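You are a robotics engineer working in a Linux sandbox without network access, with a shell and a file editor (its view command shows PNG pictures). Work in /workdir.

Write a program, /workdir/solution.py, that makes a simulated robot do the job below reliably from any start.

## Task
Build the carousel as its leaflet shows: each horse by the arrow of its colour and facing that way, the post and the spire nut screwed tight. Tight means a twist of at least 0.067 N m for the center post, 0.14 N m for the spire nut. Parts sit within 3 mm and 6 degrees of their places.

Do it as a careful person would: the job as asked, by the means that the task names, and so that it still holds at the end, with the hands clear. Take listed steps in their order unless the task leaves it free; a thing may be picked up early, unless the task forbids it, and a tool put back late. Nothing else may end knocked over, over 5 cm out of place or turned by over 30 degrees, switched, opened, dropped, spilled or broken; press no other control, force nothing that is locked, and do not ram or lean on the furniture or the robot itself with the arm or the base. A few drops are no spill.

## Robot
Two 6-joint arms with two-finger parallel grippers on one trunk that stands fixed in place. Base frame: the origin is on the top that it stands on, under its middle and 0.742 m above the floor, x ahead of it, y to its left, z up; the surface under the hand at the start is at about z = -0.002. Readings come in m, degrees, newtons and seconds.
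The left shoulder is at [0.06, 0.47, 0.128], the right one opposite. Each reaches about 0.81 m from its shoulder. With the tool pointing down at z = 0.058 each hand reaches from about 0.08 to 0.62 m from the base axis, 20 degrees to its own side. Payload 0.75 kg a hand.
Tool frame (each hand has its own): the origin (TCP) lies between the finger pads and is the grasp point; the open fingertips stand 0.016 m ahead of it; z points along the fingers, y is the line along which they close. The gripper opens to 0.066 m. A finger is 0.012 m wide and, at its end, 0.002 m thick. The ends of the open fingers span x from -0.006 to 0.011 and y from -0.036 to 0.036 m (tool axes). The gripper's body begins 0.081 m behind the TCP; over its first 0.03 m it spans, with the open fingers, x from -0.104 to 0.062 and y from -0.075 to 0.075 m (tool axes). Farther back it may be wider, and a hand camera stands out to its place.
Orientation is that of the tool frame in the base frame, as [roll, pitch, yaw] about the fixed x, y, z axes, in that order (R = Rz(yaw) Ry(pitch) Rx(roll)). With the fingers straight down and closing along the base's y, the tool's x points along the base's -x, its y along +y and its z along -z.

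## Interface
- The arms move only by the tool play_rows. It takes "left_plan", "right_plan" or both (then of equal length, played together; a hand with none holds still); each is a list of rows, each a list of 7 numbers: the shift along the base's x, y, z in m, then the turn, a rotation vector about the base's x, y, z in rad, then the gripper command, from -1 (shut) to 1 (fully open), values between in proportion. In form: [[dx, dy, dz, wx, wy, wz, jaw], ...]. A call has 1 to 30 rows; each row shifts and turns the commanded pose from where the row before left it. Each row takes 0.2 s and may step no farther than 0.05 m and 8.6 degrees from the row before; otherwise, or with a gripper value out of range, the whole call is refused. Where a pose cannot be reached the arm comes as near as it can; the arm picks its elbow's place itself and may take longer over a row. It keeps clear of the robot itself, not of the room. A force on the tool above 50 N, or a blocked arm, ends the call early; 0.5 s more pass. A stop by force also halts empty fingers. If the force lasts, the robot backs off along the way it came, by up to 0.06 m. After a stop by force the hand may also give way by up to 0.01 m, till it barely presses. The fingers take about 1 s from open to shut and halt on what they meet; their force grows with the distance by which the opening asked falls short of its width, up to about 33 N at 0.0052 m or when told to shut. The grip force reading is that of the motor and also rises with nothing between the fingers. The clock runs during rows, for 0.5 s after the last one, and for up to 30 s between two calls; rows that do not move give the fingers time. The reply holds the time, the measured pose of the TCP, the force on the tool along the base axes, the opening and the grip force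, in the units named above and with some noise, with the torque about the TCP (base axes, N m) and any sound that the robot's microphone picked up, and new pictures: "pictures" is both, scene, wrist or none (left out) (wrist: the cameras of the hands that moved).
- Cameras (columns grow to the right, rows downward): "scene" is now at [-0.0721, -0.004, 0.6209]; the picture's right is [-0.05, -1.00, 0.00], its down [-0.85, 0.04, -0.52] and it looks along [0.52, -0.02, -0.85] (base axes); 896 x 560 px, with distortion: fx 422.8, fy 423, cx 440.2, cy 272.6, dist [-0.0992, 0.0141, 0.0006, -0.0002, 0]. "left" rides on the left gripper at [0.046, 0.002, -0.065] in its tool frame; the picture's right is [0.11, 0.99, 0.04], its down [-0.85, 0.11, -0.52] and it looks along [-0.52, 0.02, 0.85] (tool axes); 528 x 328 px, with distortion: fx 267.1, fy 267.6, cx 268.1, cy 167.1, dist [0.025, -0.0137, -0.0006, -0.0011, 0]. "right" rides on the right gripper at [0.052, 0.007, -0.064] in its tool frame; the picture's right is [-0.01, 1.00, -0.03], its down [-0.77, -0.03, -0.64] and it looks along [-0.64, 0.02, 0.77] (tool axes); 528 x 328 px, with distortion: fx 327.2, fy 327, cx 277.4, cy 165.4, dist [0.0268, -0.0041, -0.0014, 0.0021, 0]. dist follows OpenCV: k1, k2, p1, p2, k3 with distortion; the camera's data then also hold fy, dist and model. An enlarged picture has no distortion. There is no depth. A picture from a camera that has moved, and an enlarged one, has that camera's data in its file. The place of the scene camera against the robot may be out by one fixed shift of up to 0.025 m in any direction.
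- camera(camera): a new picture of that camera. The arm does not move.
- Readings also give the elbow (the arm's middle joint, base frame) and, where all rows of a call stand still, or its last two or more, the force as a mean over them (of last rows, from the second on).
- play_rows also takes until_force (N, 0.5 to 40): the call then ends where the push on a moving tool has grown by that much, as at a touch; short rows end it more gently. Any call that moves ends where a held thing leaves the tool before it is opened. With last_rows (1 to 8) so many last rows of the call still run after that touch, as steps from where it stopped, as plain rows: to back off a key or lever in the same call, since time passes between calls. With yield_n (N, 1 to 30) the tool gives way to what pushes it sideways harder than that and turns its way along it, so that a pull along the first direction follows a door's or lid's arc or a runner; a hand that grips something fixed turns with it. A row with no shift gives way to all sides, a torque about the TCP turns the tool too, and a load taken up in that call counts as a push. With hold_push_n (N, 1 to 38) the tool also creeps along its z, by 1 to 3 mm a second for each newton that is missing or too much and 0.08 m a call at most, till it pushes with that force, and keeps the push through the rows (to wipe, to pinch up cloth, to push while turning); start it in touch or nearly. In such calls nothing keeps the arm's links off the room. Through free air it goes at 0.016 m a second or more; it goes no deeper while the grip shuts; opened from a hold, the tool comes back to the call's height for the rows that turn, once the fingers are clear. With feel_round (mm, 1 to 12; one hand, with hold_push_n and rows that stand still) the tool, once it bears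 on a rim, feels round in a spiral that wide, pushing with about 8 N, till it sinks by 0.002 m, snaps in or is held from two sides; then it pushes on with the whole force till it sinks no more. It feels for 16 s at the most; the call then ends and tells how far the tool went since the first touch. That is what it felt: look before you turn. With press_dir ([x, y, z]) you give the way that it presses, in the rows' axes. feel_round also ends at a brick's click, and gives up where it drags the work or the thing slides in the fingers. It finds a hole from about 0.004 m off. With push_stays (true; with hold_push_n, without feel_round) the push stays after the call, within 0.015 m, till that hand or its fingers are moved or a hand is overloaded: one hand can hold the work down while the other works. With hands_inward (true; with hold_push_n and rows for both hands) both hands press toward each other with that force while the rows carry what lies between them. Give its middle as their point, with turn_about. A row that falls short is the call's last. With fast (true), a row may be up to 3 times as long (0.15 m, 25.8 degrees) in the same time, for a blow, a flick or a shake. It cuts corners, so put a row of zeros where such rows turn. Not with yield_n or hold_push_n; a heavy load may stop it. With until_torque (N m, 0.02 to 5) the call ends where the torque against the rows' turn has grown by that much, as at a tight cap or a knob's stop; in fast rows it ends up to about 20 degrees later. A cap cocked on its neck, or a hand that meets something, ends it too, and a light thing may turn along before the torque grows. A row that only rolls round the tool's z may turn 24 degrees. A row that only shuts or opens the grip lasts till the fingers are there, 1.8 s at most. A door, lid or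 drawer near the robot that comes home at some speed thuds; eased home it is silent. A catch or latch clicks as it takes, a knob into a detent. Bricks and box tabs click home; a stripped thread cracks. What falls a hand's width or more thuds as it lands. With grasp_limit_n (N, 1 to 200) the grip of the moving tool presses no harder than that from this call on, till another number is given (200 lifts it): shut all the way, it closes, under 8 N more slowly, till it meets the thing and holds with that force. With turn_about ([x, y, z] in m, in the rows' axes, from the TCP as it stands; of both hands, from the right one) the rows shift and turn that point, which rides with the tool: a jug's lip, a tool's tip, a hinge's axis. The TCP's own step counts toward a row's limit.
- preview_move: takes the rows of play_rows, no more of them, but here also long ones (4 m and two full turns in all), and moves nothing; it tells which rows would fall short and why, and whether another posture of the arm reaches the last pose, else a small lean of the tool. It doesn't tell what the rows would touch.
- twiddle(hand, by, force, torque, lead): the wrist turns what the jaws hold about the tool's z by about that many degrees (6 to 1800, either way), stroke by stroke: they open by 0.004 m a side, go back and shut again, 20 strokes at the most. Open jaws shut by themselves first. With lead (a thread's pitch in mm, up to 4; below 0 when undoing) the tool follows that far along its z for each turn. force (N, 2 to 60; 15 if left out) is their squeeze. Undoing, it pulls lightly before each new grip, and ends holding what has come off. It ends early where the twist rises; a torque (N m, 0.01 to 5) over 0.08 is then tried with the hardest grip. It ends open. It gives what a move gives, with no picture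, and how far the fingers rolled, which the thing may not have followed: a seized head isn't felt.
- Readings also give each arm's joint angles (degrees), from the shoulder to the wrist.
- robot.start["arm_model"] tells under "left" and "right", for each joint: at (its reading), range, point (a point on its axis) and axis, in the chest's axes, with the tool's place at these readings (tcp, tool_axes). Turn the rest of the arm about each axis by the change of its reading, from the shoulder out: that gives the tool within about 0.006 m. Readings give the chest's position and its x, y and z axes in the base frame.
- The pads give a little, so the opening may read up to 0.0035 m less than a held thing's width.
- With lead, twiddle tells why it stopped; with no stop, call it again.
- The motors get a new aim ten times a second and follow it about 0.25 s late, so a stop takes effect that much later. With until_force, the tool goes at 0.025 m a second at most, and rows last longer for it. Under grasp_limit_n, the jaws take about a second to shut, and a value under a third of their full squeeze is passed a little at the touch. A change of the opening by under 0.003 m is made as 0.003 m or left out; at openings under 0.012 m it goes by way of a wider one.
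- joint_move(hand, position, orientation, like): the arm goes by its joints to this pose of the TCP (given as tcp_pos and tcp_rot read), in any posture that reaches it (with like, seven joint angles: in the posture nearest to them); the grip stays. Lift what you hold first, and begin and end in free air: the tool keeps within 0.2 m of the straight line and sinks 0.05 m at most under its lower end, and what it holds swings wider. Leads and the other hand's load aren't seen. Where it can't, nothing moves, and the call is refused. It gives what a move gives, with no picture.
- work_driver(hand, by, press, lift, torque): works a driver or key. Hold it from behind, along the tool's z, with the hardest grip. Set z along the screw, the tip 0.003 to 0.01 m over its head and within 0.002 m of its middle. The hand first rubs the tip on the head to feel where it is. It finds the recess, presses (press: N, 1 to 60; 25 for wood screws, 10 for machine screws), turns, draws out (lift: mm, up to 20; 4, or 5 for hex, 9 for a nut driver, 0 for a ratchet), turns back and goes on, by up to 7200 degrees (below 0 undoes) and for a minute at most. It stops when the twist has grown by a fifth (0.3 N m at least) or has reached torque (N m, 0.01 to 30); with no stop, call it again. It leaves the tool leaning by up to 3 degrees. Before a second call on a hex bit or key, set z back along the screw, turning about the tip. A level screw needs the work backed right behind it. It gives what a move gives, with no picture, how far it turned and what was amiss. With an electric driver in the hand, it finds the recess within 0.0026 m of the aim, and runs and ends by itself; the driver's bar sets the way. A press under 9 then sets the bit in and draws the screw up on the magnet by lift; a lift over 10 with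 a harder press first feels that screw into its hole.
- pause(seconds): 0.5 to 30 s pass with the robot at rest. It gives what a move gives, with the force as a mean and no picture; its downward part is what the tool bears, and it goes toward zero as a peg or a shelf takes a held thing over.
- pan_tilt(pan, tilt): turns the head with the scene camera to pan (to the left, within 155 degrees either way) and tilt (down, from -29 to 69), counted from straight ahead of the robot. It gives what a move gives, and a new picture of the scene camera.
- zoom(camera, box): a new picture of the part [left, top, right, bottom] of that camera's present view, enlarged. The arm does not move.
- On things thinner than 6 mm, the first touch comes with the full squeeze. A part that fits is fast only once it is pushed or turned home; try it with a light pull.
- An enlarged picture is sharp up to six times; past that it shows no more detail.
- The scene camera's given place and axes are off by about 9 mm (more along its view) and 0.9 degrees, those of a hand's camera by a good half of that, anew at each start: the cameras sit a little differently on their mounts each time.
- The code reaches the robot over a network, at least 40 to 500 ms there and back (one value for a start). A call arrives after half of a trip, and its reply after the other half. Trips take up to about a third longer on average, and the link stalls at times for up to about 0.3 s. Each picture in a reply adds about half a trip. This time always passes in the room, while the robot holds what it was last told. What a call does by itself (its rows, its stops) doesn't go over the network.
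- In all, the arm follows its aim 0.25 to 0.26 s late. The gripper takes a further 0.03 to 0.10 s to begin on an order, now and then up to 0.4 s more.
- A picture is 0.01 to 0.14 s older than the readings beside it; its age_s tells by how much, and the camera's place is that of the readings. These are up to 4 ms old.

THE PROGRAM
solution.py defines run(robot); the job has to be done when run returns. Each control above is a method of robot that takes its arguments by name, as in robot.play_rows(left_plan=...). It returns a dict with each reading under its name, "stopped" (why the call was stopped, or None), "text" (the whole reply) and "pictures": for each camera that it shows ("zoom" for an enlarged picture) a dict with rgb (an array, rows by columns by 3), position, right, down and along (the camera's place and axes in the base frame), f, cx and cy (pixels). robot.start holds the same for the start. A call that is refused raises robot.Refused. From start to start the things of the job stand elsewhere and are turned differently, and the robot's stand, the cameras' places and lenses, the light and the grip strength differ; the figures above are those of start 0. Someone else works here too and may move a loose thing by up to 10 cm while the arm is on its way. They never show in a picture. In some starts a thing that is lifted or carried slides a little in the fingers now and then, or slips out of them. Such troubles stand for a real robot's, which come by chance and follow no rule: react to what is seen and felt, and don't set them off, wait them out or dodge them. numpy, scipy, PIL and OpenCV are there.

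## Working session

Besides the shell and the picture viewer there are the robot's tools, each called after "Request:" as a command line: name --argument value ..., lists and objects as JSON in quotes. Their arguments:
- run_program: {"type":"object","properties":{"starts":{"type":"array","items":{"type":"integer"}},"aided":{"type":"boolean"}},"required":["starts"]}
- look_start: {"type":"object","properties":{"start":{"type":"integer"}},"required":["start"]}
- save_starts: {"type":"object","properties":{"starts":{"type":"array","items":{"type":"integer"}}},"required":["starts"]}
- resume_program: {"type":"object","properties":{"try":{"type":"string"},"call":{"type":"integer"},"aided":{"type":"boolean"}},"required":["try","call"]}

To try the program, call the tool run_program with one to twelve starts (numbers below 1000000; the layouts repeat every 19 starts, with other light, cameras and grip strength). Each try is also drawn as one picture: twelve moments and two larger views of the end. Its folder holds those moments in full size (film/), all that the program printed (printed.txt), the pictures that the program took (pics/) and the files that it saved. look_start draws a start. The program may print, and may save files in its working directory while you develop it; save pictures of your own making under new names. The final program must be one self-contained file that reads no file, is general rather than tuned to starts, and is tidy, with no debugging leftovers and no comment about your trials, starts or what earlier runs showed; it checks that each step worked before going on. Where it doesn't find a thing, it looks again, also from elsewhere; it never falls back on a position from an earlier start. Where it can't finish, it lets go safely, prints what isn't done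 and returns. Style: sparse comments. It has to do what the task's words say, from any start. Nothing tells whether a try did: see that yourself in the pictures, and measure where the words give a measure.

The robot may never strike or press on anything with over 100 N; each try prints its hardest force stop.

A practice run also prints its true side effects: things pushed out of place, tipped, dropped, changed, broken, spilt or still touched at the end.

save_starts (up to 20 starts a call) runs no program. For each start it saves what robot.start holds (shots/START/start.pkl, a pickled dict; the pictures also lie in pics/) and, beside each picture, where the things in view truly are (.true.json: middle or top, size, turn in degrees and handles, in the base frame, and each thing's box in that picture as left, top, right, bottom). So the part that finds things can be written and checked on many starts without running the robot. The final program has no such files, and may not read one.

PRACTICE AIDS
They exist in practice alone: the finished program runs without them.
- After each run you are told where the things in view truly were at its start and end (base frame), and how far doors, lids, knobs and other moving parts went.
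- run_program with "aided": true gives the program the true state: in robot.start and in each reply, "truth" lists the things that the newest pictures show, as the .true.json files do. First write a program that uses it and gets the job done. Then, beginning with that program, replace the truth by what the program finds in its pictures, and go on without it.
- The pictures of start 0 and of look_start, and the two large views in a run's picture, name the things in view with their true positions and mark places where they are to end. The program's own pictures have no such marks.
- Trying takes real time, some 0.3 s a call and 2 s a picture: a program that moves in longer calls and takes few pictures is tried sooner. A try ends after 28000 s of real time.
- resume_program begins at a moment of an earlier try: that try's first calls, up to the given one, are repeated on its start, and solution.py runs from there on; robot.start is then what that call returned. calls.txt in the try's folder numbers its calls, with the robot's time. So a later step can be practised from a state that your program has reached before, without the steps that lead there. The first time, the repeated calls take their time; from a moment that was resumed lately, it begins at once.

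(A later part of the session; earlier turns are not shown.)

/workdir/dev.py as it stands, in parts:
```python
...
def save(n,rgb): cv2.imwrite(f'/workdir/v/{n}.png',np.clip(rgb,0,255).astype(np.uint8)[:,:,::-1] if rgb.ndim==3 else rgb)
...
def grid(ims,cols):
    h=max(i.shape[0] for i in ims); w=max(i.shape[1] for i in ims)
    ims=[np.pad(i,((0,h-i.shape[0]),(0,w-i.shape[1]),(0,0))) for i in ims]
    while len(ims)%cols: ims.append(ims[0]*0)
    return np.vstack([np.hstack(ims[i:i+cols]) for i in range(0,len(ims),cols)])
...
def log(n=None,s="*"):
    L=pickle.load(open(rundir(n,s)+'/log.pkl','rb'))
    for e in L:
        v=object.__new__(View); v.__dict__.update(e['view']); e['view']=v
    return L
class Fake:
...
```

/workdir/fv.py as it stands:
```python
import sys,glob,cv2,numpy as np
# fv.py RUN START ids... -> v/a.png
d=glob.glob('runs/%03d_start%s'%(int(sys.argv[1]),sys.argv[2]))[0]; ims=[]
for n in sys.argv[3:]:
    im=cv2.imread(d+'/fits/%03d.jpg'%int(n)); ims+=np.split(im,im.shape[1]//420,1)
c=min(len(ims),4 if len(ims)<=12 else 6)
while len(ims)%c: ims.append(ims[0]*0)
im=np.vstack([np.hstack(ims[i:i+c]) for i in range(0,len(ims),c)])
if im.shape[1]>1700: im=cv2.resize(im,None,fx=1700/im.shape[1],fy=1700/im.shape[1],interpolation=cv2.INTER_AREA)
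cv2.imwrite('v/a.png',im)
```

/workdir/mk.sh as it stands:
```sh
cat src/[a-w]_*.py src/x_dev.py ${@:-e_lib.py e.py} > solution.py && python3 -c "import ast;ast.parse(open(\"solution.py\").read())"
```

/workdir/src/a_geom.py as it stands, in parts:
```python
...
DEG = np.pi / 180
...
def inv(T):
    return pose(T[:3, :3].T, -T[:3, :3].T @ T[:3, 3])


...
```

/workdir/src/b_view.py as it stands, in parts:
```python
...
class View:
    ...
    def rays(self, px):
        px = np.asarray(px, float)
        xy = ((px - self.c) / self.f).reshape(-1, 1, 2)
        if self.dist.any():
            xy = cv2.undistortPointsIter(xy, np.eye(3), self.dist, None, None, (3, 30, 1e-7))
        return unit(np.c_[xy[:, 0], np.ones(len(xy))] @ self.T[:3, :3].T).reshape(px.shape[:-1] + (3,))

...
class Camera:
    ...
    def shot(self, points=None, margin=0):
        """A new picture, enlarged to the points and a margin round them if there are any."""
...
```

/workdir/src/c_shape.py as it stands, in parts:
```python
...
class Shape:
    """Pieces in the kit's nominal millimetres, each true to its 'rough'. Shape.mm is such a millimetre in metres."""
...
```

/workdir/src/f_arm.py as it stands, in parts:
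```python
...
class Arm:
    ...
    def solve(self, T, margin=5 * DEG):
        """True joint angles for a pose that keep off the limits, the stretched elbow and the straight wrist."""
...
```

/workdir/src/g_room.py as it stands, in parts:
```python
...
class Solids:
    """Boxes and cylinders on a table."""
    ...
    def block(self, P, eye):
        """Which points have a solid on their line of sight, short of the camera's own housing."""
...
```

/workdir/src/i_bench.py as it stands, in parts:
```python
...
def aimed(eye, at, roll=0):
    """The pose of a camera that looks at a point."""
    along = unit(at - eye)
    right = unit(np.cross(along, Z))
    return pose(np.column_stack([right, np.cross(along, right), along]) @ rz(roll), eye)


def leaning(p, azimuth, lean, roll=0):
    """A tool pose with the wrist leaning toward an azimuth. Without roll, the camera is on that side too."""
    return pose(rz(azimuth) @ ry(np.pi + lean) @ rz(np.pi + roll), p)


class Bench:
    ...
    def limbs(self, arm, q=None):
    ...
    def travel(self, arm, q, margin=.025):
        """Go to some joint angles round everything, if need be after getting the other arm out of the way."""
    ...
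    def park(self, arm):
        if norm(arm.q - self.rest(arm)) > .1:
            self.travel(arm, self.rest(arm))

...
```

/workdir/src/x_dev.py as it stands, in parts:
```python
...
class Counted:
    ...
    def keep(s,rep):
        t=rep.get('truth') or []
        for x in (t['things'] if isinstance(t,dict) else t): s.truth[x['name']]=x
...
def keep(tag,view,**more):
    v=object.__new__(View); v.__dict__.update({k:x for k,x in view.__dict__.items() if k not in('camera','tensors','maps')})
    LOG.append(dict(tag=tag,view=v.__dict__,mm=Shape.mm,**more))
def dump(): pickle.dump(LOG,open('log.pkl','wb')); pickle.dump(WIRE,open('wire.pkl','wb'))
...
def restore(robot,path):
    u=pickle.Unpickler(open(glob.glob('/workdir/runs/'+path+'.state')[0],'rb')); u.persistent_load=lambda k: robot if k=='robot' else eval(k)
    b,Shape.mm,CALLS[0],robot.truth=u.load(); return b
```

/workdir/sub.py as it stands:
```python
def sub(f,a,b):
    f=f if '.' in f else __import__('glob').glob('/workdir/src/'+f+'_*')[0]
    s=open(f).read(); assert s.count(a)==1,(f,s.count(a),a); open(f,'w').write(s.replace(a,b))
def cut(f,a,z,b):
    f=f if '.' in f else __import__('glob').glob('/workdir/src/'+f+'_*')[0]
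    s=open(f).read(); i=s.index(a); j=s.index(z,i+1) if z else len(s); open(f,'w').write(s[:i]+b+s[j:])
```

View /workdir/runs/027_start11/film.png

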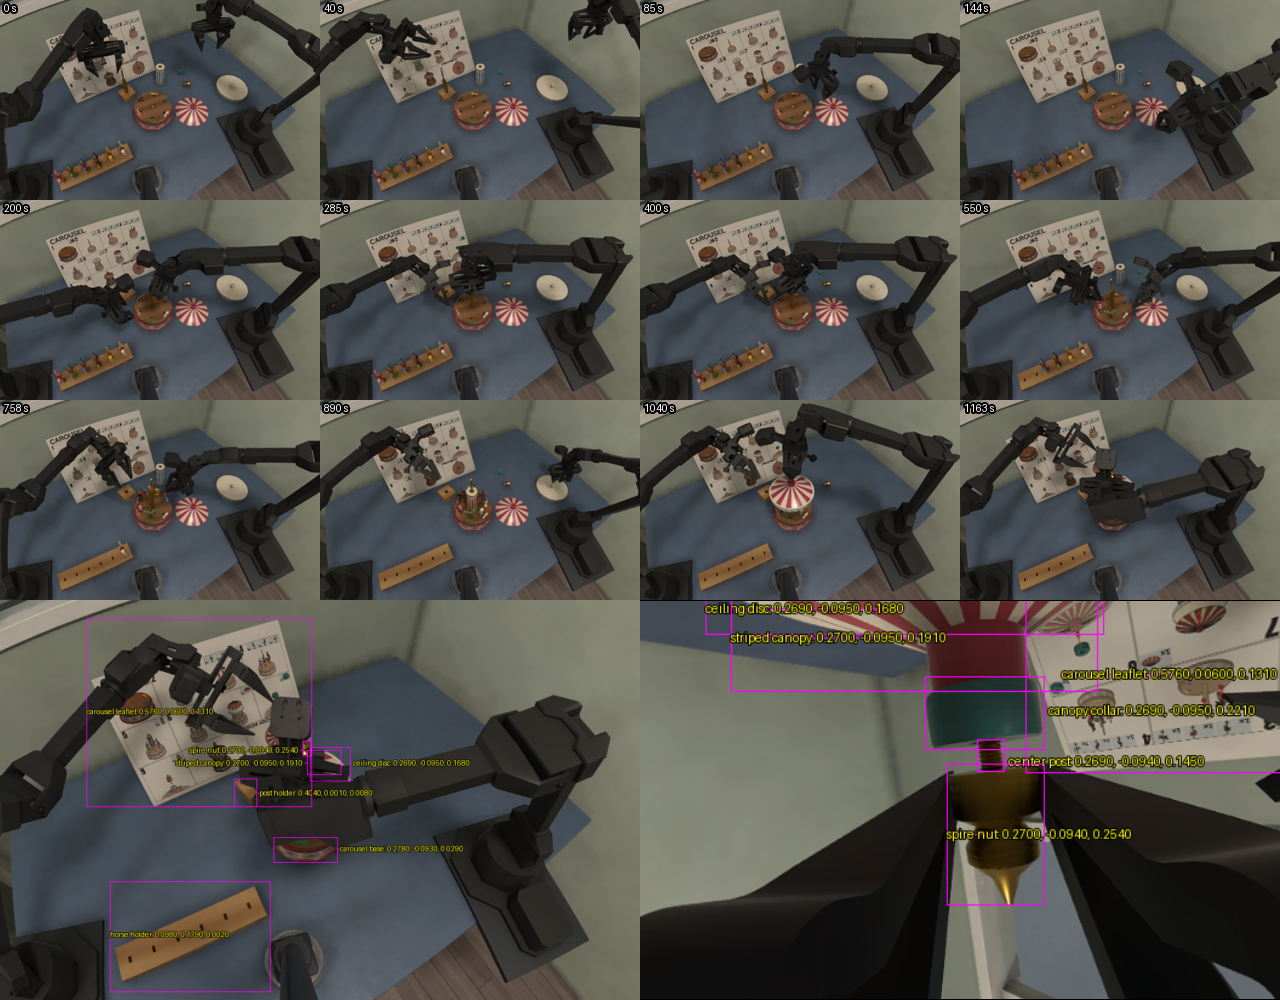

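```bash
cd /workdir; cat > pl.sh <<'E'
# pl.sh RUN START : printed log, squeezed
cat runs/$(printf %03d $1)_start$2/printed.txt | sed -E 's/ +/ /g; s/\[ /[/g; s/ \]/]/g; s/([0-9]\.[0-9])[0-9]([] ])/\1\2/g; s/([[ -])0\./\1./g'
E
sed -E 's/ +/ /g; s/\[ /[/g; s/ \]/]/g' runs/027_start11/printed.txt | grep -v ' cal \|marks' | sed -E 's/(gauge \[[^]]*\]) \[[^]]*\]/\1/' | head -150
```

```text
c51 scene [#19 0.95 n333 st1] [25.84 -9.41 -9.05 0.13 0.13 0.56]
c52 plan post 0.29 R lean 30 roll 0 
c56 locate [#20 0.82 0.67 n235 st5] [1.47 0.94 -2.31 -0.03 0.09 0.] [-0.69 -2.01 -1.17]
c60 gap 16.4 [0.59 -0.17 -0.46 -0.13 0.03 -0.15]
c68 gauge [#23 0.80 0.89 0.65 n268 st1] at [-1.63 -1.29 25.44] tilt 0.7
c79 gauge [#25 0.80 0.89 0.66 n279 st0] at [-0.2 0.63 4.96] tilt 0.2
c80 bearing 4.8
c82 gauge [#27 0.81 0.85 n196 st0] at [0.14 -0.06 0.9] tilt 0.3
c86 gauge [#29 0.76 0.88 n248 st0] at [0.14 -0.15 0.88] tilt 0.2
c86 strokes 0.83 right [10. 0. 300. 180.]
c94 gauge [#32 0.78 0.88 0.80 n442 st0] at [-0.08 0.08 4.61] tilt 0.1
c98 grip [0.29 -0.88 -0.09] bear -8.6 tq -0.05 gap 16.1
c99 turn [-1.24 0.58 -0.88] bear 5.5 tq -0.00 gap 16.1
c103 gauge [#34 0.78 0.91 n180 st0] at [-0.02 -0.1 4.33] tilt 0.2
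c104 grip [0.15 -0.64 -0.61] bear 2.5 tq -0.02 gap 16.4
c105 turn [0.29 -0. -0.97] bear 7.0 tq 0.04 gap 16.4
c109 gauge [#36 0.79 0.92 n186 st0] at [0.01 -0.11 3.77] tilt 0.2
c110 grip [0.36 -0.3 1.25] bear 3.9 tq 0.03 gap 16.1
c111 turn [-0.03 -0.06 0.56] bear 4.3 tq 0.04 gap 16.1
c115 gauge [#38 0.76 0.88 n180 st0] at [0.03 -0.06 3.33] tilt 0.2
c119 grip [0.16 -0.34 -0.13] bear 2.2 tq -0.03 gap 16.1
c120 turn [-1.01 0.69 -0.92] bear 5.0 tq -0.01 gap 16.1
c124 gauge [#40 0.79 0.90 n178 st0] at [0.01 -0.1 2.91] tilt 0.2
c125 grip [0.2 -0.23 -0.35] bear 3.7 tq 0.01 gap 16.4
c126 turn [-0.1 -0.18 -0.84] bear 5.2 tq 0.02 gap 16.4
c130 gauge [#42 0.78 0.91 n180 st0] at [0.07 -0.09 2.47] tilt 0.2
c131 grip [-0.1 0.19 0.69] bear 3.2 tq 0.01 gap 16.1
c132 turn [0.47 -0.15 -0.19] bear 5.3 tq 0.02 gap 16.4
c136 gauge [#44 0.79 0.90 n177 st0] at [0.1 -0.08 2.01] tilt 0.2
c137 grip [-0.44 -0.07 -0.31] bear 0.5 tq 0.00 gap 16.4
c138 turn [0.58 -0.26 -0.88] bear 4.6 tq 0.01 gap 16.4
c142 gauge [#46 0.80 0.90 n180 st0] at [0.07 -0.08 1.57] tilt 0.2
c144 grip [0.34 -0.99 -0.38] bear -5.5 tq 0.02 gap 16.1
c145 turn [-0.87 0.08 -0.87] bear 4.3 tq 0.03 gap 16.1
c149 gauge [#48 0.79 0.90 n180 st0] at [0.05 -0.06 1.15] tilt 0.2
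c150 grip [0.12 -0.29 -0.51] bear 4.3 tq -0.00 gap 16.4
c151 turn [0. -0.07 -0.86] bear 4.1 tq 0.11 gap 16.4
c155 gauge [#50 0.80 0.91 n188 st0] at [0.03 -0.07 0.74] tilt 0.2
c157 grip [0.17 0.29 1.08] bear -0.8 tq 0.02 gap 16.4
c158 turn [0.27 0.31 0.52] bear 7.2 tq 0.02 gap 16.4
c159 turn [0.32 0.22 0.2] bear 5.7 tq -0.00 gap 16.4
c160 turn [0.4 0.15 0.02] bear 4.4 tq -0.01 gap 16.4
c161 turn [0.52 -0.25 -0.22] bear 5.7 tq 0.02 gap 16.4
c165 gauge [#52 0.81 0.87 n180 st0] at [0.05 -0.04 0.27] tilt 0.2
c166 grip [0.45 -0.13 1.07] bear 3.9 tq -0.01 gap 16.4
c167 turn [0.4 0.31 0.44] bear 7.7 tq 0.09 gap 16.1
c168 turn [0.52 0.05 0.23] bear 6.6 tq 0.04 gap 16.1
c169 turn [0.7 0.12 0.12] bear 6.0 tq 0.14 gap 16.1
c170 turn [0.89 -0.12 -0.71] bear 5.0 tq 0.14 gap 16.4
c174 gauge [#54 0.80 0.90 n182 st0] at [0.01 -0.07 -0.11] tilt 0.2
c178 grip [-0.22 0.01 0.01] bear -1.3 tq -0.05 gap 16.4
c179 turn [0.23 0.52 -0.33] bear 4.0 tq 0.17 gap 16.4
c180 turn [1.03 1.46 0.03] bear 2.6 tq 0.18 gap 16.4
c181 turn [0.45 0.14 -0.2] bear 5.6 tq 0.12 gap 16.4
c182 turn [1.15 -0.19 -0.34] bear 5.5 tq 0.13 gap 16.4
c186 gauge [#56 0.80 0.88 n176 st0] at [0.02 -0.1 -0.12] tilt 0.2
CHECKPOINT post 187
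c187 plan green horse 0.44 L lean 30 roll 1 
c191 locate [#57 0.75 0.00 n139 st1] [-0.04 0.14 0.81 -0.37 0.12 -0.57] [0. 0. 0.]
c194 gap 3.1 [0.33 0.07 -0.21 0.25 0.02 0.32]
c206 gauge [#60 0.44 0.59 0.00 n185 st0] at [0.19 0.16 24.75] tilt 0.7
c212 gauge [#62 0.37 0.61 0.00 n174 st0] at [0.14 -0.29 5.86] tilt 1.1
c213 bearing 2.3
c215 gauge [#64 0.35 0.66 n174 st0] at [0.04 -0.56 0.25] tilt 0.3
c219 gauge [#66 0.40 0.64 n151 st7] at [1.82 6.18 -3.09] tilt 0.6
CHECKPOINT green 219
c219 plan pink horse 0.34 L lean 30 roll 1 
c223 locate [#67 0.70 0.00 n117 st0] [0.25 -0.28 0.52 -0.06 -0.13 -0.67] [0. 0. 0.]
c226 gap 2.6 [0.22 0.83 -0.7 0.13 -0.07 -0.]
c235 gauge [#70 0.64 0.56 0.00 n327 st0] at [-0.77 0.89 25.87] tilt 0.8
c243 gauge [#72 0.67 0.52 0.00 n279 st1] at [-0.01 0.05 6.89] tilt 0.6
c244 bearing -10.8
c246 gauge [#74 0.70 0.54 n265 st1] at [0.02 0.15 0.45] tilt 0.6
c250 gauge [#76 0.71 0.55 n328 st0] at [0.17 0.17 -0.16] tilt 0.2
CHECKPOINT pink 250
c250 plan black horse 0.37 L lean 30 roll 0 
c255 locate [#77 0.71 0.66 n279 st1] [-0.72 0.49 0.76 0.12 -0.34 -1.39] [2.15 1. -0.81]
c258 gap 3.1 [0.14 -0.01 0.14 -0.04 0.01 -0.3]
c267 gauge [#80 0.56 0.60 0.68 n381 st1] at [1.77 0.44 27.33] tilt 1.3
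c274 gauge [#82 0.55 0.53 0.66 n344 st1] at [0.01 -0.59 10.05] tilt 0.7
c281 gauge [#84 0.71 0.58 0.67 n353 st0] at [-0.02 0.28 5.89] tilt 0.1
c282 bearing 2.3
c284 gauge [#86 0.70 0.59 n266 st1] at [0.31 -0.22 0.35] tilt 1.1
c288 gauge [#88 0.69 0.61 n345 st0] at [0.13 0.07 0.17] tilt 0.1
CHECKPOINT black 288
c288 plan yellow horse 0.26 R lean 20 roll 0 
c295 locate [#89 0.62 0.00 n195 st1] [1.86 -1.02 -0.34 -0.45 -0.05 -0.85] [0. 0. 0.]
c300 gap 3.1 [0.49 -0.15 0.6 -0.14 -0.1 0.1]
c311 gauge [#92 0.56 0.64 0.57 n466 st0] at [-0.52 1.03 21.8] tilt 0.3
c319 gauge [#94 0.57 0.64 0.54 n450 st4] at [-0.85 -0.81 10.69] tilt 2.3
c327 gauge [#96 0.57 0.65 0.53 n432 st0] at [0.89 3.14 10.71] tilt 1.0
c332 gauge [#98 0.54 0.65 0.55 n433 st1] at [1.91 2.01 10.73] tilt 1.3
c337 gauge [#100 0.57 0.64 0.57 n418 st0] at [0.43 0.1 5.47] tilt 0.6
c338 bearing 2.8
c340 gauge [#102 0.62 0.71 n273 st0] at [0.52 0.14 0.07] tilt 0.0
c344 gauge [#104 0.65 0.69 n309 st0] at [0.53 0.2 0.09] tilt 0.3
CHECKPOINT yellow 344
c344 plan blue horse 1.19 R lean 40 roll 0 
c349 locate [#105 0.61 0.34 n150 st1] [1.73 -1.4 -0.87 0.29 -0.06 -1.08] [2.59 0.11 0.55]
c353 gap 3.1 [1.12 -0.07 0.82 -0.03 0.26 -0.66]
c363 gauge [#108 0.62 0.57 0.51 n446 st1] at [-1.82 -0.47 20.44] tilt 1.2
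c369 gauge [#110 0.64 0.57 0.53 n425 st0] at [0.15 -0.38 5.19] tilt 0.6
c370 bearing 1.6
c372 gauge [#112 0.65 0.60 n314 st0] at [0.36 0.06 -0.15] tilt 0.2
c376 gauge [#114 0.67 0.59 n358 st0] at [0.34 0.08 -0.19] tilt 0.1
CHECKPOINT blue 376
c376 plan white horse 0.05 R lean 10 roll 0 
c380 locate [#115 0.64 0.00 n189 st0] [1.36 -0.67 -0. -0.42 -0.03 -0.73] [0. 0. 0.]
c387 gap 3.1 [-1. -0.92 0.39 -0.14 0.23 -0.23]
c395 gauge [#118 0.58 0.59 0.51 n439 st0] at [-0.29 -1.09 21.89] tilt 0.2
c403 gauge [#120 0.62 0.55 0.49 n382 st0] at [-0.17 -0.13 4.58] tilt 0.4
c404 bearing 2.5
c406 gauge [#122 0.59 0.63 n263 st0] at [0.27 0.14 -0.18] tilt 0.2
c410 gauge [#124 0.62 0.66 n338 st0] at [0.26 0.19 -0.17] tilt 0.3
CHECKPOINT white 410
c410 plan drum 0.31 R lean 30 roll 0 
c414 locate [#125 0.76 0.89 n287 st0] [-0.36 -1.07 -0.59 0.01 0.29 -0.] [2.31 -0.38 -0.47]
c419 gap 39.8 [-0.14 -0.61 -1.4 0.28 -0.04 -0.62]
c427 gauge [#128 0.84 0.81 0.71 n368 st1] at [-0.59 1.31 199.39] tilt 0.4
c436 gauge [#130 0.80 0.80 0.68 n395 st0] at [-0.39 -0.37 103.13] tilt 0.3
c438 bearing 6.4
c440 gauge [#132 0.72 0.85 n201 st0] at [-0.44 0.25 1.92] tilt 0.3
c441 bearing 8.0
c443 gauge [#134 0.72 0.85 n203 st0] at [-0.27 0.11 1.98] tilt 0.2
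c444 bearing 10.7
c446 gauge [#136 0.73 0.86 n205 st1] at [-0.53 -0.07 2.01] tilt 0.3
c450 gauge [#138 0.83 0.87 n288 st0] at [0.21 -0.13 1.71] tilt 0.2
CHECKPOINT drum 450
c450 plan disc 0.08 R lean 10 roll 0 
c454 locate [#139 0.77 0.79 n299 st1] [-2.69 0.73 0.57 0.21 -0.03 -0.] [-0.22 -0.22 0.99]
c457 gap 22.4 [0.16 -0.65 0.7 0.12 -0.32 0.07]
c465 gauge [#142 0.70 0.89 0.66 n239 st1] at [0.35 4.23 89.08] tilt 0.3
c470 gauge [#144 0.69 0.73 0.66 n272 st0] at [0.21 -0.21 65.69] tilt 0.4
c472 bearing -1.2
c474 gauge [#146 0.72 0.66 n185 st0] at [-0.19 -0.47 -2.1] tilt 0.4
c478 gauge [#148 0.24 0.15 n75 st0] at [0.66 -0.5 -1.53] tilt 0.8
CHECKPOINT disc 478
c478 plan canopy 0.12 R lean 10 roll 0 
c482 locate [#149 0.72 0.73 n210 st2] [-0.44 0.28 1.4 0.11 -0.1 -0.] [0.03 0.17 -1.19]
c489 gap 23.1 [-0.19 0.58 0.27 0.28 0.2 0.03]
c498 gauge [#152 0.84 0.76 0.78 n255 st1] at [2.3 0.98 84.98] tilt 0.4
c504 gauge [#154 0.83 0.75 0.76 n247 st0] at [-0.43 -0.11 64.17] tilt 0.3
c505 bearing 3.0
c507 gauge [#156 0.00 0.79 n87 st0] at [-0.25 0.5 0.97] tilt 0.3
c511 gauge [#158 0.68 0.82 n173 st0] at [0.01 0.84 1.14] tilt 0.2
CHECKPOINT canopy 511
c511 plan collar 0.11 R lean 10 roll 0 
c515 locate [#159 0.72 0.86 n178 st0] [-1.32 -1.05 0.39 -0.09 0.21 -0.] [0.1 -0.21 1.16]
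c520 gap 28.3 [0.17 -1.05 0.27 -0.14 -0.06 -0.49]
c528 gauge [#162 0.00 0.92 0.41 n98 st1] at [0.2 -0.29 38.6] tilt 0.6
```

```bash
cd /workdir && cat > pl.sh <<'E'
# pl.sh RUN START : printed log, squeezed
sed -E 's/ +/ /g; s/\[ /[/g; s/ \]/]/g' runs/$(printf %03d $1)_start$2/printed.txt
E
sh pl.sh 27 11 | sed -n '/plan collar/,/c617/p' | grep -v marks; sh pl.sh 27 11 | grep -E '#(59|61|63|65|141|143|147) '; python3 fv.py 27 11 64 66 146 148 207 208
```

```text
c511 plan collar 0.11 R lean 10 roll 0 
c515 locate [#159 0.72 0.86 n178 st0] [-1.32 -1.05 0.39 -0.09 0.21 -0.] [0.1 -0.21 1.16]
c520 gap 28.3 [0.17 -1.05 0.27 -0.14 -0.06 -0.49]
c528 gauge [#162 0.00 0.92 0.41 n98 st1] [1.28 0.26 1.91 0.61 -0.28 -0.] at [0.2 -0.29 38.6] tilt 0.6
c534 gauge [#164 0.00 0.94 0.79 n186 st0] [0.32 0.42 -0.25 -0.64 0.25 -0.] at [0.02 -0.63 22.6] tilt 0.2
c541 gauge [#166 0.00 0.94 0.79 n186 st0] [0.16 -0.07 0.2 -0.03 -0.03 -0.] at [-0.23 -1.03 22.14] tilt 0.6
c546 gauge [#168 0.00 0.92 0.77 n167 st0] [-0.2 0.22 -0.11 -0.09 0.07 0.] at [0.54 0.65 24.31] tilt 1.0
c551 gauge [#170 0.00 0.95 0.79 n181 st0] [0.06 -0.05 0.15 -0. -0.03 -0.] at [0.4 0.53 24.31] tilt 1.1
c562 gauge [#172 0.00 0.95 0.76 n184 st0] [0.18 -0.02 -0.02 0.06 -0.04 -0.] at [-0.69 -1.17 20.49] tilt 0.6
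c567 gauge [#174 0.00 0.94 0.79 n186 st0] [-0.19 -0.07 0.19 -0.1 0.12 0.] at [0.35 -0.18 23.39] tilt 0.7
c573 gauge [#176 0.00 0.96 0.77 n182 st0] [-0.02 -0.02 -0.25 -0. -0.02 -0.] at [-0.49 -1.43 19.17] tilt 0.4
c574 bearing 6.3
c576 gauge [#178 0.00 0.92 n92 st0] [0.22 0.3 0.29 -0.18 0.03 0.] at [-0.21 -0.76 2.58] tilt 0.1
c577 bearing 5.0
c579 gauge [#180 0.00 0.91 n91 st0] [0. 0.04 -0.11 -0.55 0.24 -0.] at [0.03 -0.67 2.6] tilt 0.2
c580 bearing 1.3
c582 gauge [#182 0.00 0.92 n92 st0] [0. 0.01 -0.03 -0.22 0.14 0.] at [-0.37 -0.69 2.77] tilt 0.7
c586 gauge [#184 0.73 0.82 n173 st0] [0.16 1.07 -0.19 -0.66 0.14 -0.] at [-0.21 0.39 2.58] tilt 0.2
CHECKPOINT collar 586
c586 plan nut 1.45 R lean 62 roll 0 
c590 locate [#185 0.59 0.59 n164 st6] [-1.18 -1.72 -2.06 0.97 -0.11 0.28] [3.35 -1.39 0.05]
c593 gap 23.7 [0.58 -0.07 0.37 0.01 -0.24 -0.22]
c602 gauge [#188 0.00 0.57 0.49 n116 st3] [-3.85 2.11 2.23 1.12 1.4 0.02] at [-2.77 2.57 23.33] tilt 2.2
c608 gauge [#190 0.00 0.66 0.51 n125 st0] [-0.9 -0.28 -0.24 -0.18 1.13 -0.] at [-0.12 0.25 5.67] tilt 0.3
c612 gauge [#192 0.00 0.67 0.47 n120 st0] [-0.49 -0.3 0.07 0.05 0.3 -0.] at [-0.37 0.11 5.57] tilt 0.2
c206 marks [#59 0.84 0.85 0.96 n229 st0] [-0.09 -0.07 0.04] [0.07 0.07 -0.03] [0.04 0.01 0.05] [-0.46 -0.27 0.21]
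c212 marks [#61 0.85 0.85 0.97 n227 st0] [-0.03 -0.17 -0.07] [0.14 -0.01 -0.03] [0.03 0.03 0.09] [-0.47 -0.34 0.18]
c215 marks [#63 0.86 0.84 n195 st0] [0.03 -0.01 -0.03] [-0.01 0.01 -0.05] [0. -0. 0.03]
c219 marks [#65 0.86 0.85 n211 st0] [0. 0. 0.02] [0.01 -0.01 -0.02] [-0. 0. 0.04]
c465 marks [#141 0.00 0.84 0.00 n98 st0] [0.1 0.24 -0.] [0. 0. 0.] [0.01 0.01 -0.13] [0. 0. 0.]
c470 marks [#143 0.00 0.99 0.00 n9 st0] [-0.02 -0.01 0.] [0. 0. 0.] [-0. -0. -0.] [0. 0. 0.]
c478 marks [#147 0.00 0.80 n94 st0] [-0.01 -0. 0.] [0. 0. 0.] [-0. -0. -0.04]
```

View /workdir/v/a.png

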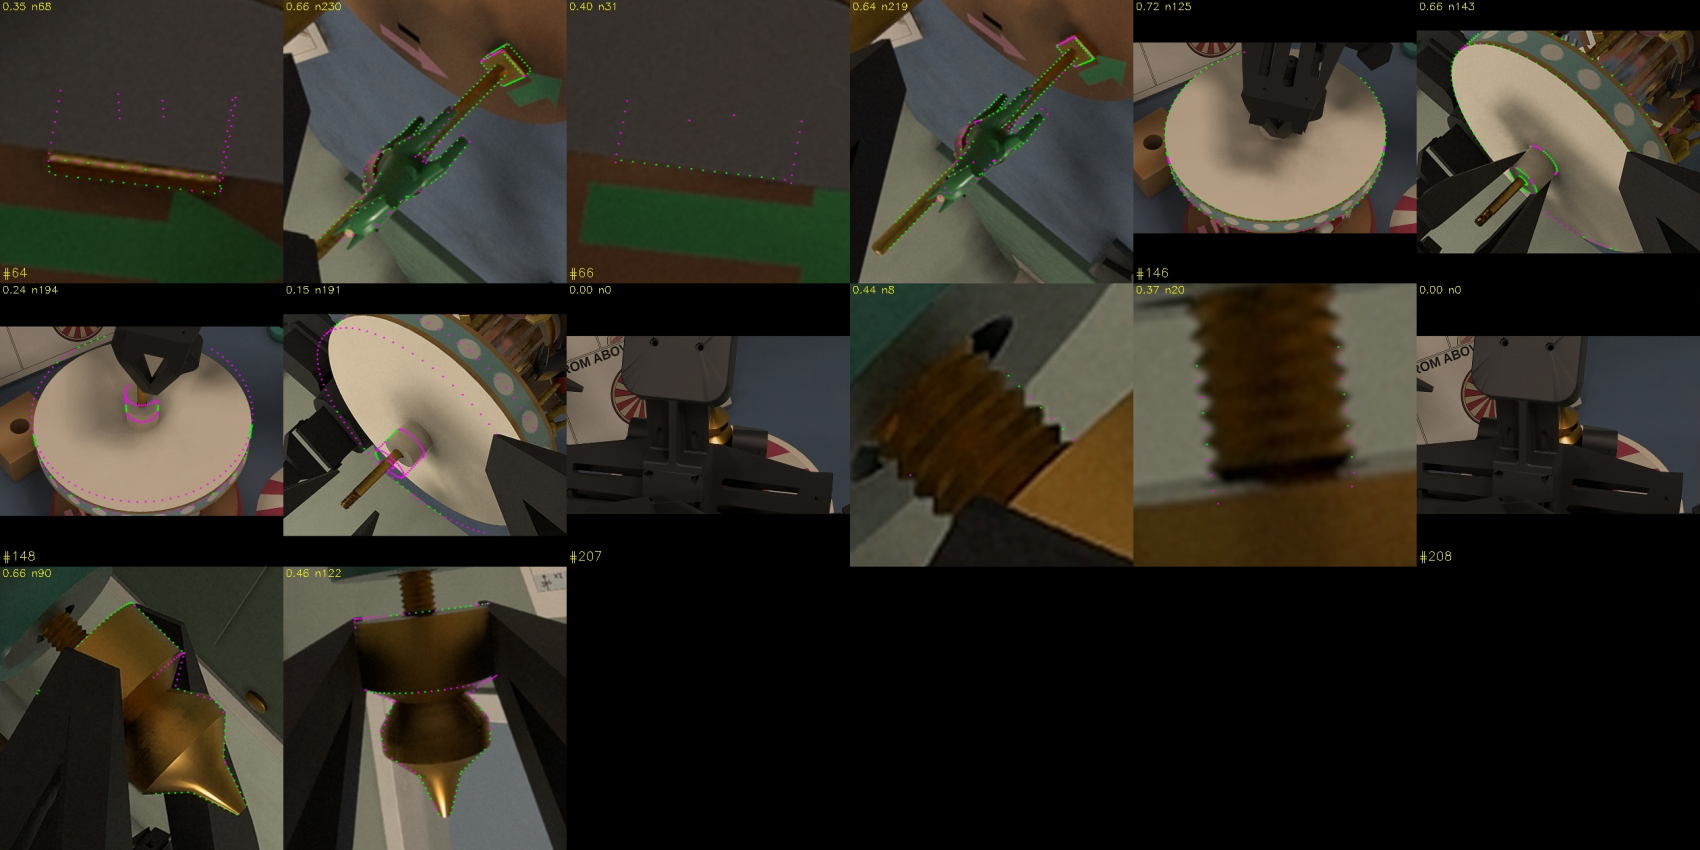

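```bash
cd /workdir && sh pl.sh 27 11 | grep -E '#(126|127|131|137|140|150|151|157|160|161|163|183|186|187) '; cat > t.py <<'E'
from dev import *
class R: pass
b=restore(R(),'027_start11/collar'); print(Shape.mm)
S={}
for n in range(19):
    f=Fake(n); s=f.truth['carousel base']['size'][0]/160
    for k,t in f.truth.items(): S.setdefault(k.split()[-1]+k[:2]*('holder' in k),[]).append(np.array(t['size'])/s)
for k in S: print(k,np.mean(S[k],0))
E
python3 t.py; python3 fv.py 27 11 126 138 161
```

```text
c423 marks [#126 0.71 0.51 n130 st1] [0.56 0.69 0.] [0.33 -0.37 -1.29] [0.26 0.36 -1.81]
c427 marks [#127 0.83 0.72 0.00 n98 st0] [-0.01 0.03 0.] [0.05 0. 0.] [-0.01 0. 0.01] [0. 0. 0.]
c440 marks [#131 0.85 0.75 n188 st0] [0.13 0.37 0.] [-0.05 0.02 0.01] [0.02 0.02 -0.14]
c450 marks [#137 0.83 0.83 n195 st0] [-0.28 -0.48 0.] [-0.08 -0.15 -0.03] [0. 0. 0.04]
c461 marks [#140 0.76 0.61 n156 st1] [0.37 0.62 -0.] [-0.63 -0.98 -0.67] [0.22 0.36 -1.72]
c493 marks [#150 0.78 0.61 n159 st0] [0.08 0.02 0.] [-1.37 -1.23 -0.01] [0.11 0.08 0.26]
c498 marks [#151 0.00 0.91 0.00 n107 st0] [-0.24 0.18 0.] [0. 0. 0.] [-0.02 0.01 -0.12] [0. 0. 0.]
c511 marks [#157 0.97 0.86 n79 st0] [-0.1 0.11 0.] [0.02 0.08 -0.] [-0.01 -0.01 0.03]
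c524 marks [#160 0.64 0.48 n93 st0] [0.23 0.3 0.] [-1.38 -1.64 0.06] [0.19 0.24 -1.64]
c528 marks [#161 0.75 0.48 0.70 n97 st0] [-0.07 -0.07 0.] [0.01 0.13 -0.] [0.01 0.01 -0.05] [-0.09 -0.32 -0.]
c534 marks [#163 0.00 0.52 0.00 n29 st0] [-0.01 0.05 -0.] [0. 0. 0.] [-0. 0. -0.] [0. 0. 0.]
c586 marks [#183 0.84 0.30 n21 st0] [-0.22 0.35 0.] [0.06 0.08 0.04] [-0.03 0. 0.04]
c597 marks [#186 0.64 0.51 n49 st0] [0.15 -0.61 0.] [-1.32 -1.19 0.1] [0.14 -0.23 -0.13]
c602 marks [#187 0.00 0.70 0.61 n54 st1] [-0.82 -0.61 -0.] [0. 0. 0.] [-0.02 0.05 -0.09] [-0.27 -0.65 -1.07]Traceback (most recent call last):
  File "/workdir/t.py", line 1, in <module>
    from dev import *
  File "/workdir/dev.py", line 2, in <module>
    for _f in sorted(glob.glob('/workdir/src/[a-x]_*.py')): exec(compile(open(_f).read(),_f,'exec'))
                                                                 ~~~~~~~^^^^^^^^^^^^^^^^^^^^^^^^^^^
  File "/workdir/src/n_screw.py", line 2
    def screw(self, part, home, pitch, torque):
IndentationError: unexpected indent
```

View /workdir/v/a.png

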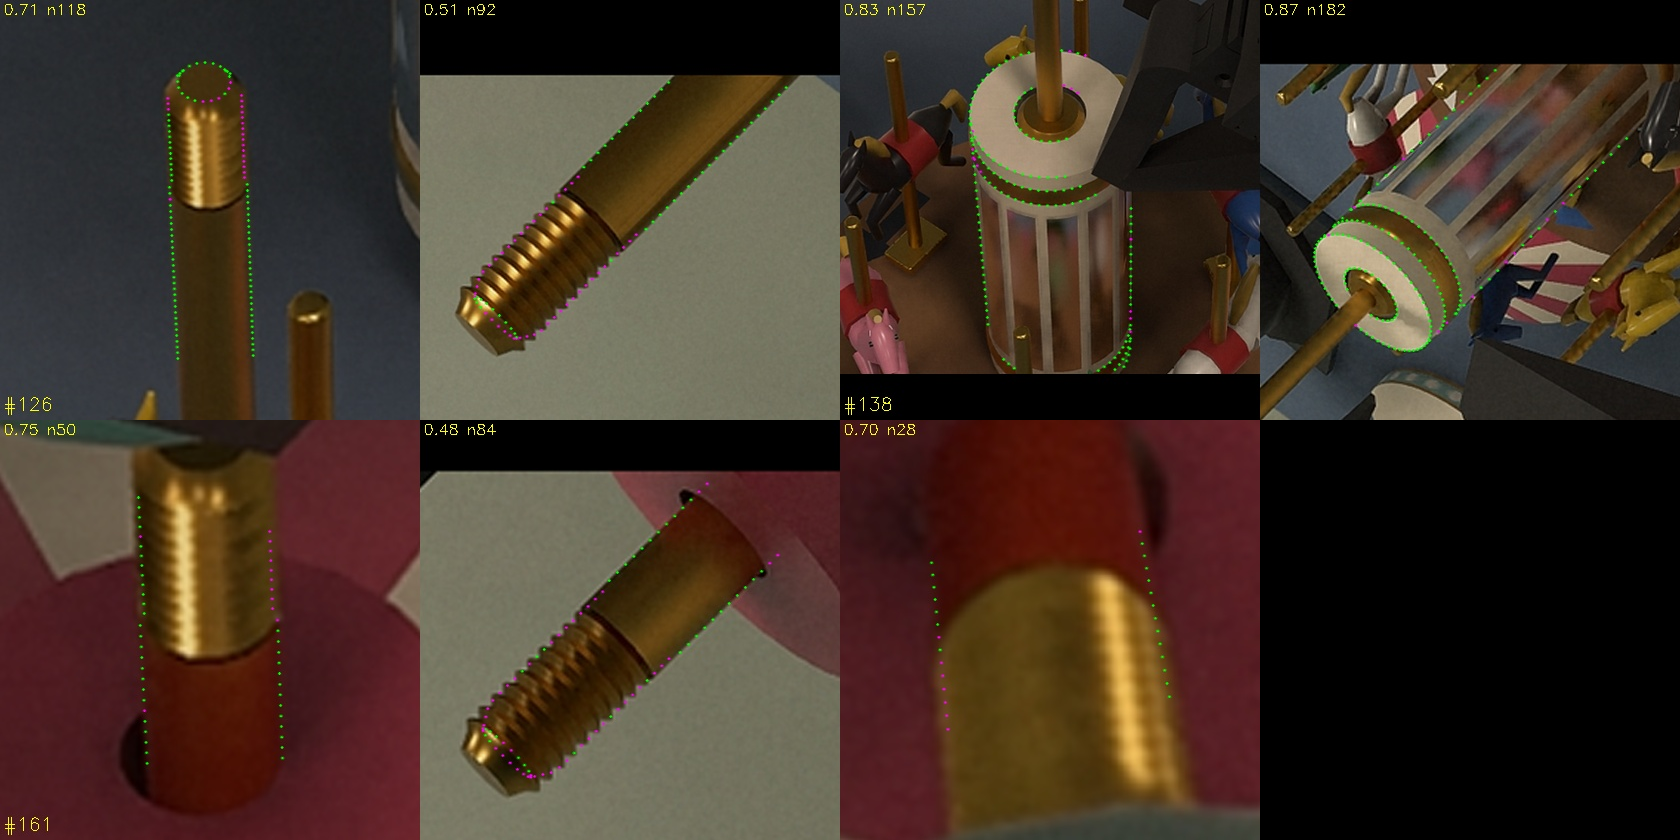

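```bash
cd /workdir && python3 - <<'E'
from sub import *
sub('dev.py',"for _f in sorted(glob.glob('/workdir/src/[a-x]_*.py')): exec(compile(open(_f).read(),_f,'exec'))","open('/tmp/all%d.py'%os.getppid(),'w').write(_src:=''.join(open(_f).read() for _f in sorted(glob.glob('/workdir/src/[a-x]_*.py')))); exec(compile(_src,'/tmp/all%d.py'%os.getppid(),'exec'))")
E
cat > t.py <<'E'
from dev import *
class R: pass
b=restore(R(),'027_start11/green'); print(Shape.mm)
import subprocess
L=open('runs/027_start11/calls.txt').read().split('\n'); print(L[216:221])
print(sorted(os.listdir('runs/027_start11/pics'))[140:160])
E
python3 t.py
```

```text
0.0010605727291483514
['217 501.6 s play_rows', '218 501.7 s zoom', '219 501.8 s zoom', '220 505.2 s play_rows', '221 511.9 s play_rows']
['238_zoom.json', '238_zoom.png', '241_zoom.json', '241_zoom.png', '242_zoom.json', '242_zoom.png', '243_zoom.json', '243_zoom.png', '247_zoom.json', '247_zoom.png', '248_zoom.json', '248_zoom.png', '250_zoom.json', '250_zoom.png', '252_zoom.json', '252_zoom.png', '253_zoom.json', '253_zoom.png', '256_zoom.json', '256_zoom.png']
```

```bash
cd /workdir && cat >> dev.py <<'E'
def silhouette(v,solids,k=1):
    W,H=v.size; px=np.stack(np.meshgrid(np.arange(0,W,2),np.arange(0,H,2)),-1).astype(float); P=(v.eye+1.2*v.rays(px)).reshape(-1,3); S=Solids(solids)
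    m=np.concatenate([S.block(p,v.eye) for p in np.array_split(P,20)]).reshape(px.shape[:2]).astype(np.uint8)
    im=cv2.resize((255*(v.rgb/255.)**.55).astype(np.uint8),None,fx=k,fy=k); m=cv2.resize(m,im.shape[1::-1],interpolation=cv2.INTER_NEAREST)
    cv2.drawContours(im,cv2.findContours(m,cv2.RETR_LIST,cv2.CHAIN_APPROX_NONE)[0],-1,(0,255,0),1); return im
E
cat > e.py <<'E'
def run(robot):
    b=restore(Counted(robot),'027_start11/green')
    def snap():
        for c in (b.scene,b.arms[1].camera): keep('s',c.shot(),q=[a.q for a in b.arms],gap=[a.gap for a in b.arms])
    snap(); L,R=b.arms
    b.park(R); b.travel(L,L.solve(leaning([.3,.1,.3],100*DEG,70*DEG,0)))
    b.travel(R,R.solve(aimed(np.array([.42,-.12,.3]),np.array([.28,.25,.33]),np.pi)@inv(R.mount))); snap()
    b.travel(L,L.q+[0,0,0,0,0,1.4]); snap()
    b.travel(L,L.solve(leaning([.3,.1,.3],150*DEG,30*DEG,np.pi))); snap()
    dump()
E
sh mk.sh
```

```text
(no output)
```

Request:
resume_program --try "027_start11" --call 219 --aided true

```text
start 11: the program ran to its end; ended at 539 s after 16 calls; force stops 0; side effects: none; picture: runs/028_start11/film.png
truly, at the start (base frame, m): carousel base middle [0.28, -0.094, 0.029], turned -79.0 degrees; white carousel horse middle [0.124, 0.061, 0.052], turned 12.0 degrees; blue carousel horse middle [0.095, 0.204, 0.052], turned 12.0 degrees; yellow carousel horse middle [0.114, 0.109, 0.052], turned 12.0 degrees; black carousel horse middle [0.105, 0.156, 0.052], turned 12.0 degrees; pink carousel horse middle [0.075, 0.299, 0.052], turned 12.0 degrees; green carousel horse middle [0.085, 0.251, 0.052], turned 12.0 degrees; mirror drum middle [0.446, -0.178, 0.047], turned 52.0 degrees; ceiling disc middle [0.302, -0.522, 0.01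], turned 113.0 degrees; striped canopy middle [0.236, -0.27, 0.015], turned 66.0 degrees; canopy collar middle [0.48, -0.305, -0.002], turned 140.0 degrees; center post middle [0.404, 0.0, 0.09], turned -179.0 degrees; spire nut middle [0.388, -0.297, 0.003], turned 81.0 degrees; post holder middle [0.404, 0.0, 0.008], turned -66.0 degrees; carousel leaflet middle [0.576, 0.06, 0.131], turned -76.0 degrees; horse holder middle [0.098, 0.18, 0.002], turned -78.0 degrees
truly, at the end (base frame, m): carousel base middle [0.278, -0.092, 0.029], turned -83.0 degrees; white carousel horse middle [0.124, 0.061, 0.052], turned 12.0 degrees; blue carousel horse middle [0.095, 0.204, 0.052], turned 12.0 degrees; yellow carousel horse middle [0.115, 0.109, 0.052], turned 12.0 degrees; black carousel horse middle [0.105, 0.156, 0.052], turned 12.0 degrees; pink carousel horse middle [0.075, 0.299, 0.052], turned 12.0 degrees; green carousel horse middle [0.218, -0.073, 0.094], turned -113.0 degrees; mirror drum middle [0.446, -0.178, 0.047], turned 52.0 degrees; ceiling disc middle [0.302, -0.522, 0.01], turned 113.0 degrees; striped canopy middle [0.236, -0.27, 0.015], turned 66.0 degrees; canopy collar middle [0.48, -0.305, -0.002], turned 140.0 degrees; center post middle [0.269, -0.093, 0.145], turned -29.0 degrees; spire nut middle [0.388, -0.297, 0.003], turned 81.0 degrees; post holder middle [0.404, 0.001, 0.008], turned -66.0 degrees; carousel leaflet middle [0.576, 0.06, 0.131], turned -76.0 degrees; horse holder middle [0.098, 0.18, 0.002], turned -78.0 degrees
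```

```bash
cd /workdir && cat > t.py <<'E'
from dev import *
class R: pass
b=restore(R(),'027_start11/green'); ims=[]
for i,e in enumerate(log(28)):
    for a,g in zip(b.arms,e['gap']): a.gap=g
    S=[s for a,q in list(zip(b.arms,e['q']))[:2-i%2] for s in b.limbs(a,q)]
    im=silhouette(e['view'],S,1.3); ims.append(im[:426,60:746] if i%2==0 else im)
save('a',grid([ims[i] for i in (0,2,4,6,3,5,7,1)],2))
E
python3 t.py
```

```text
(no output)
```

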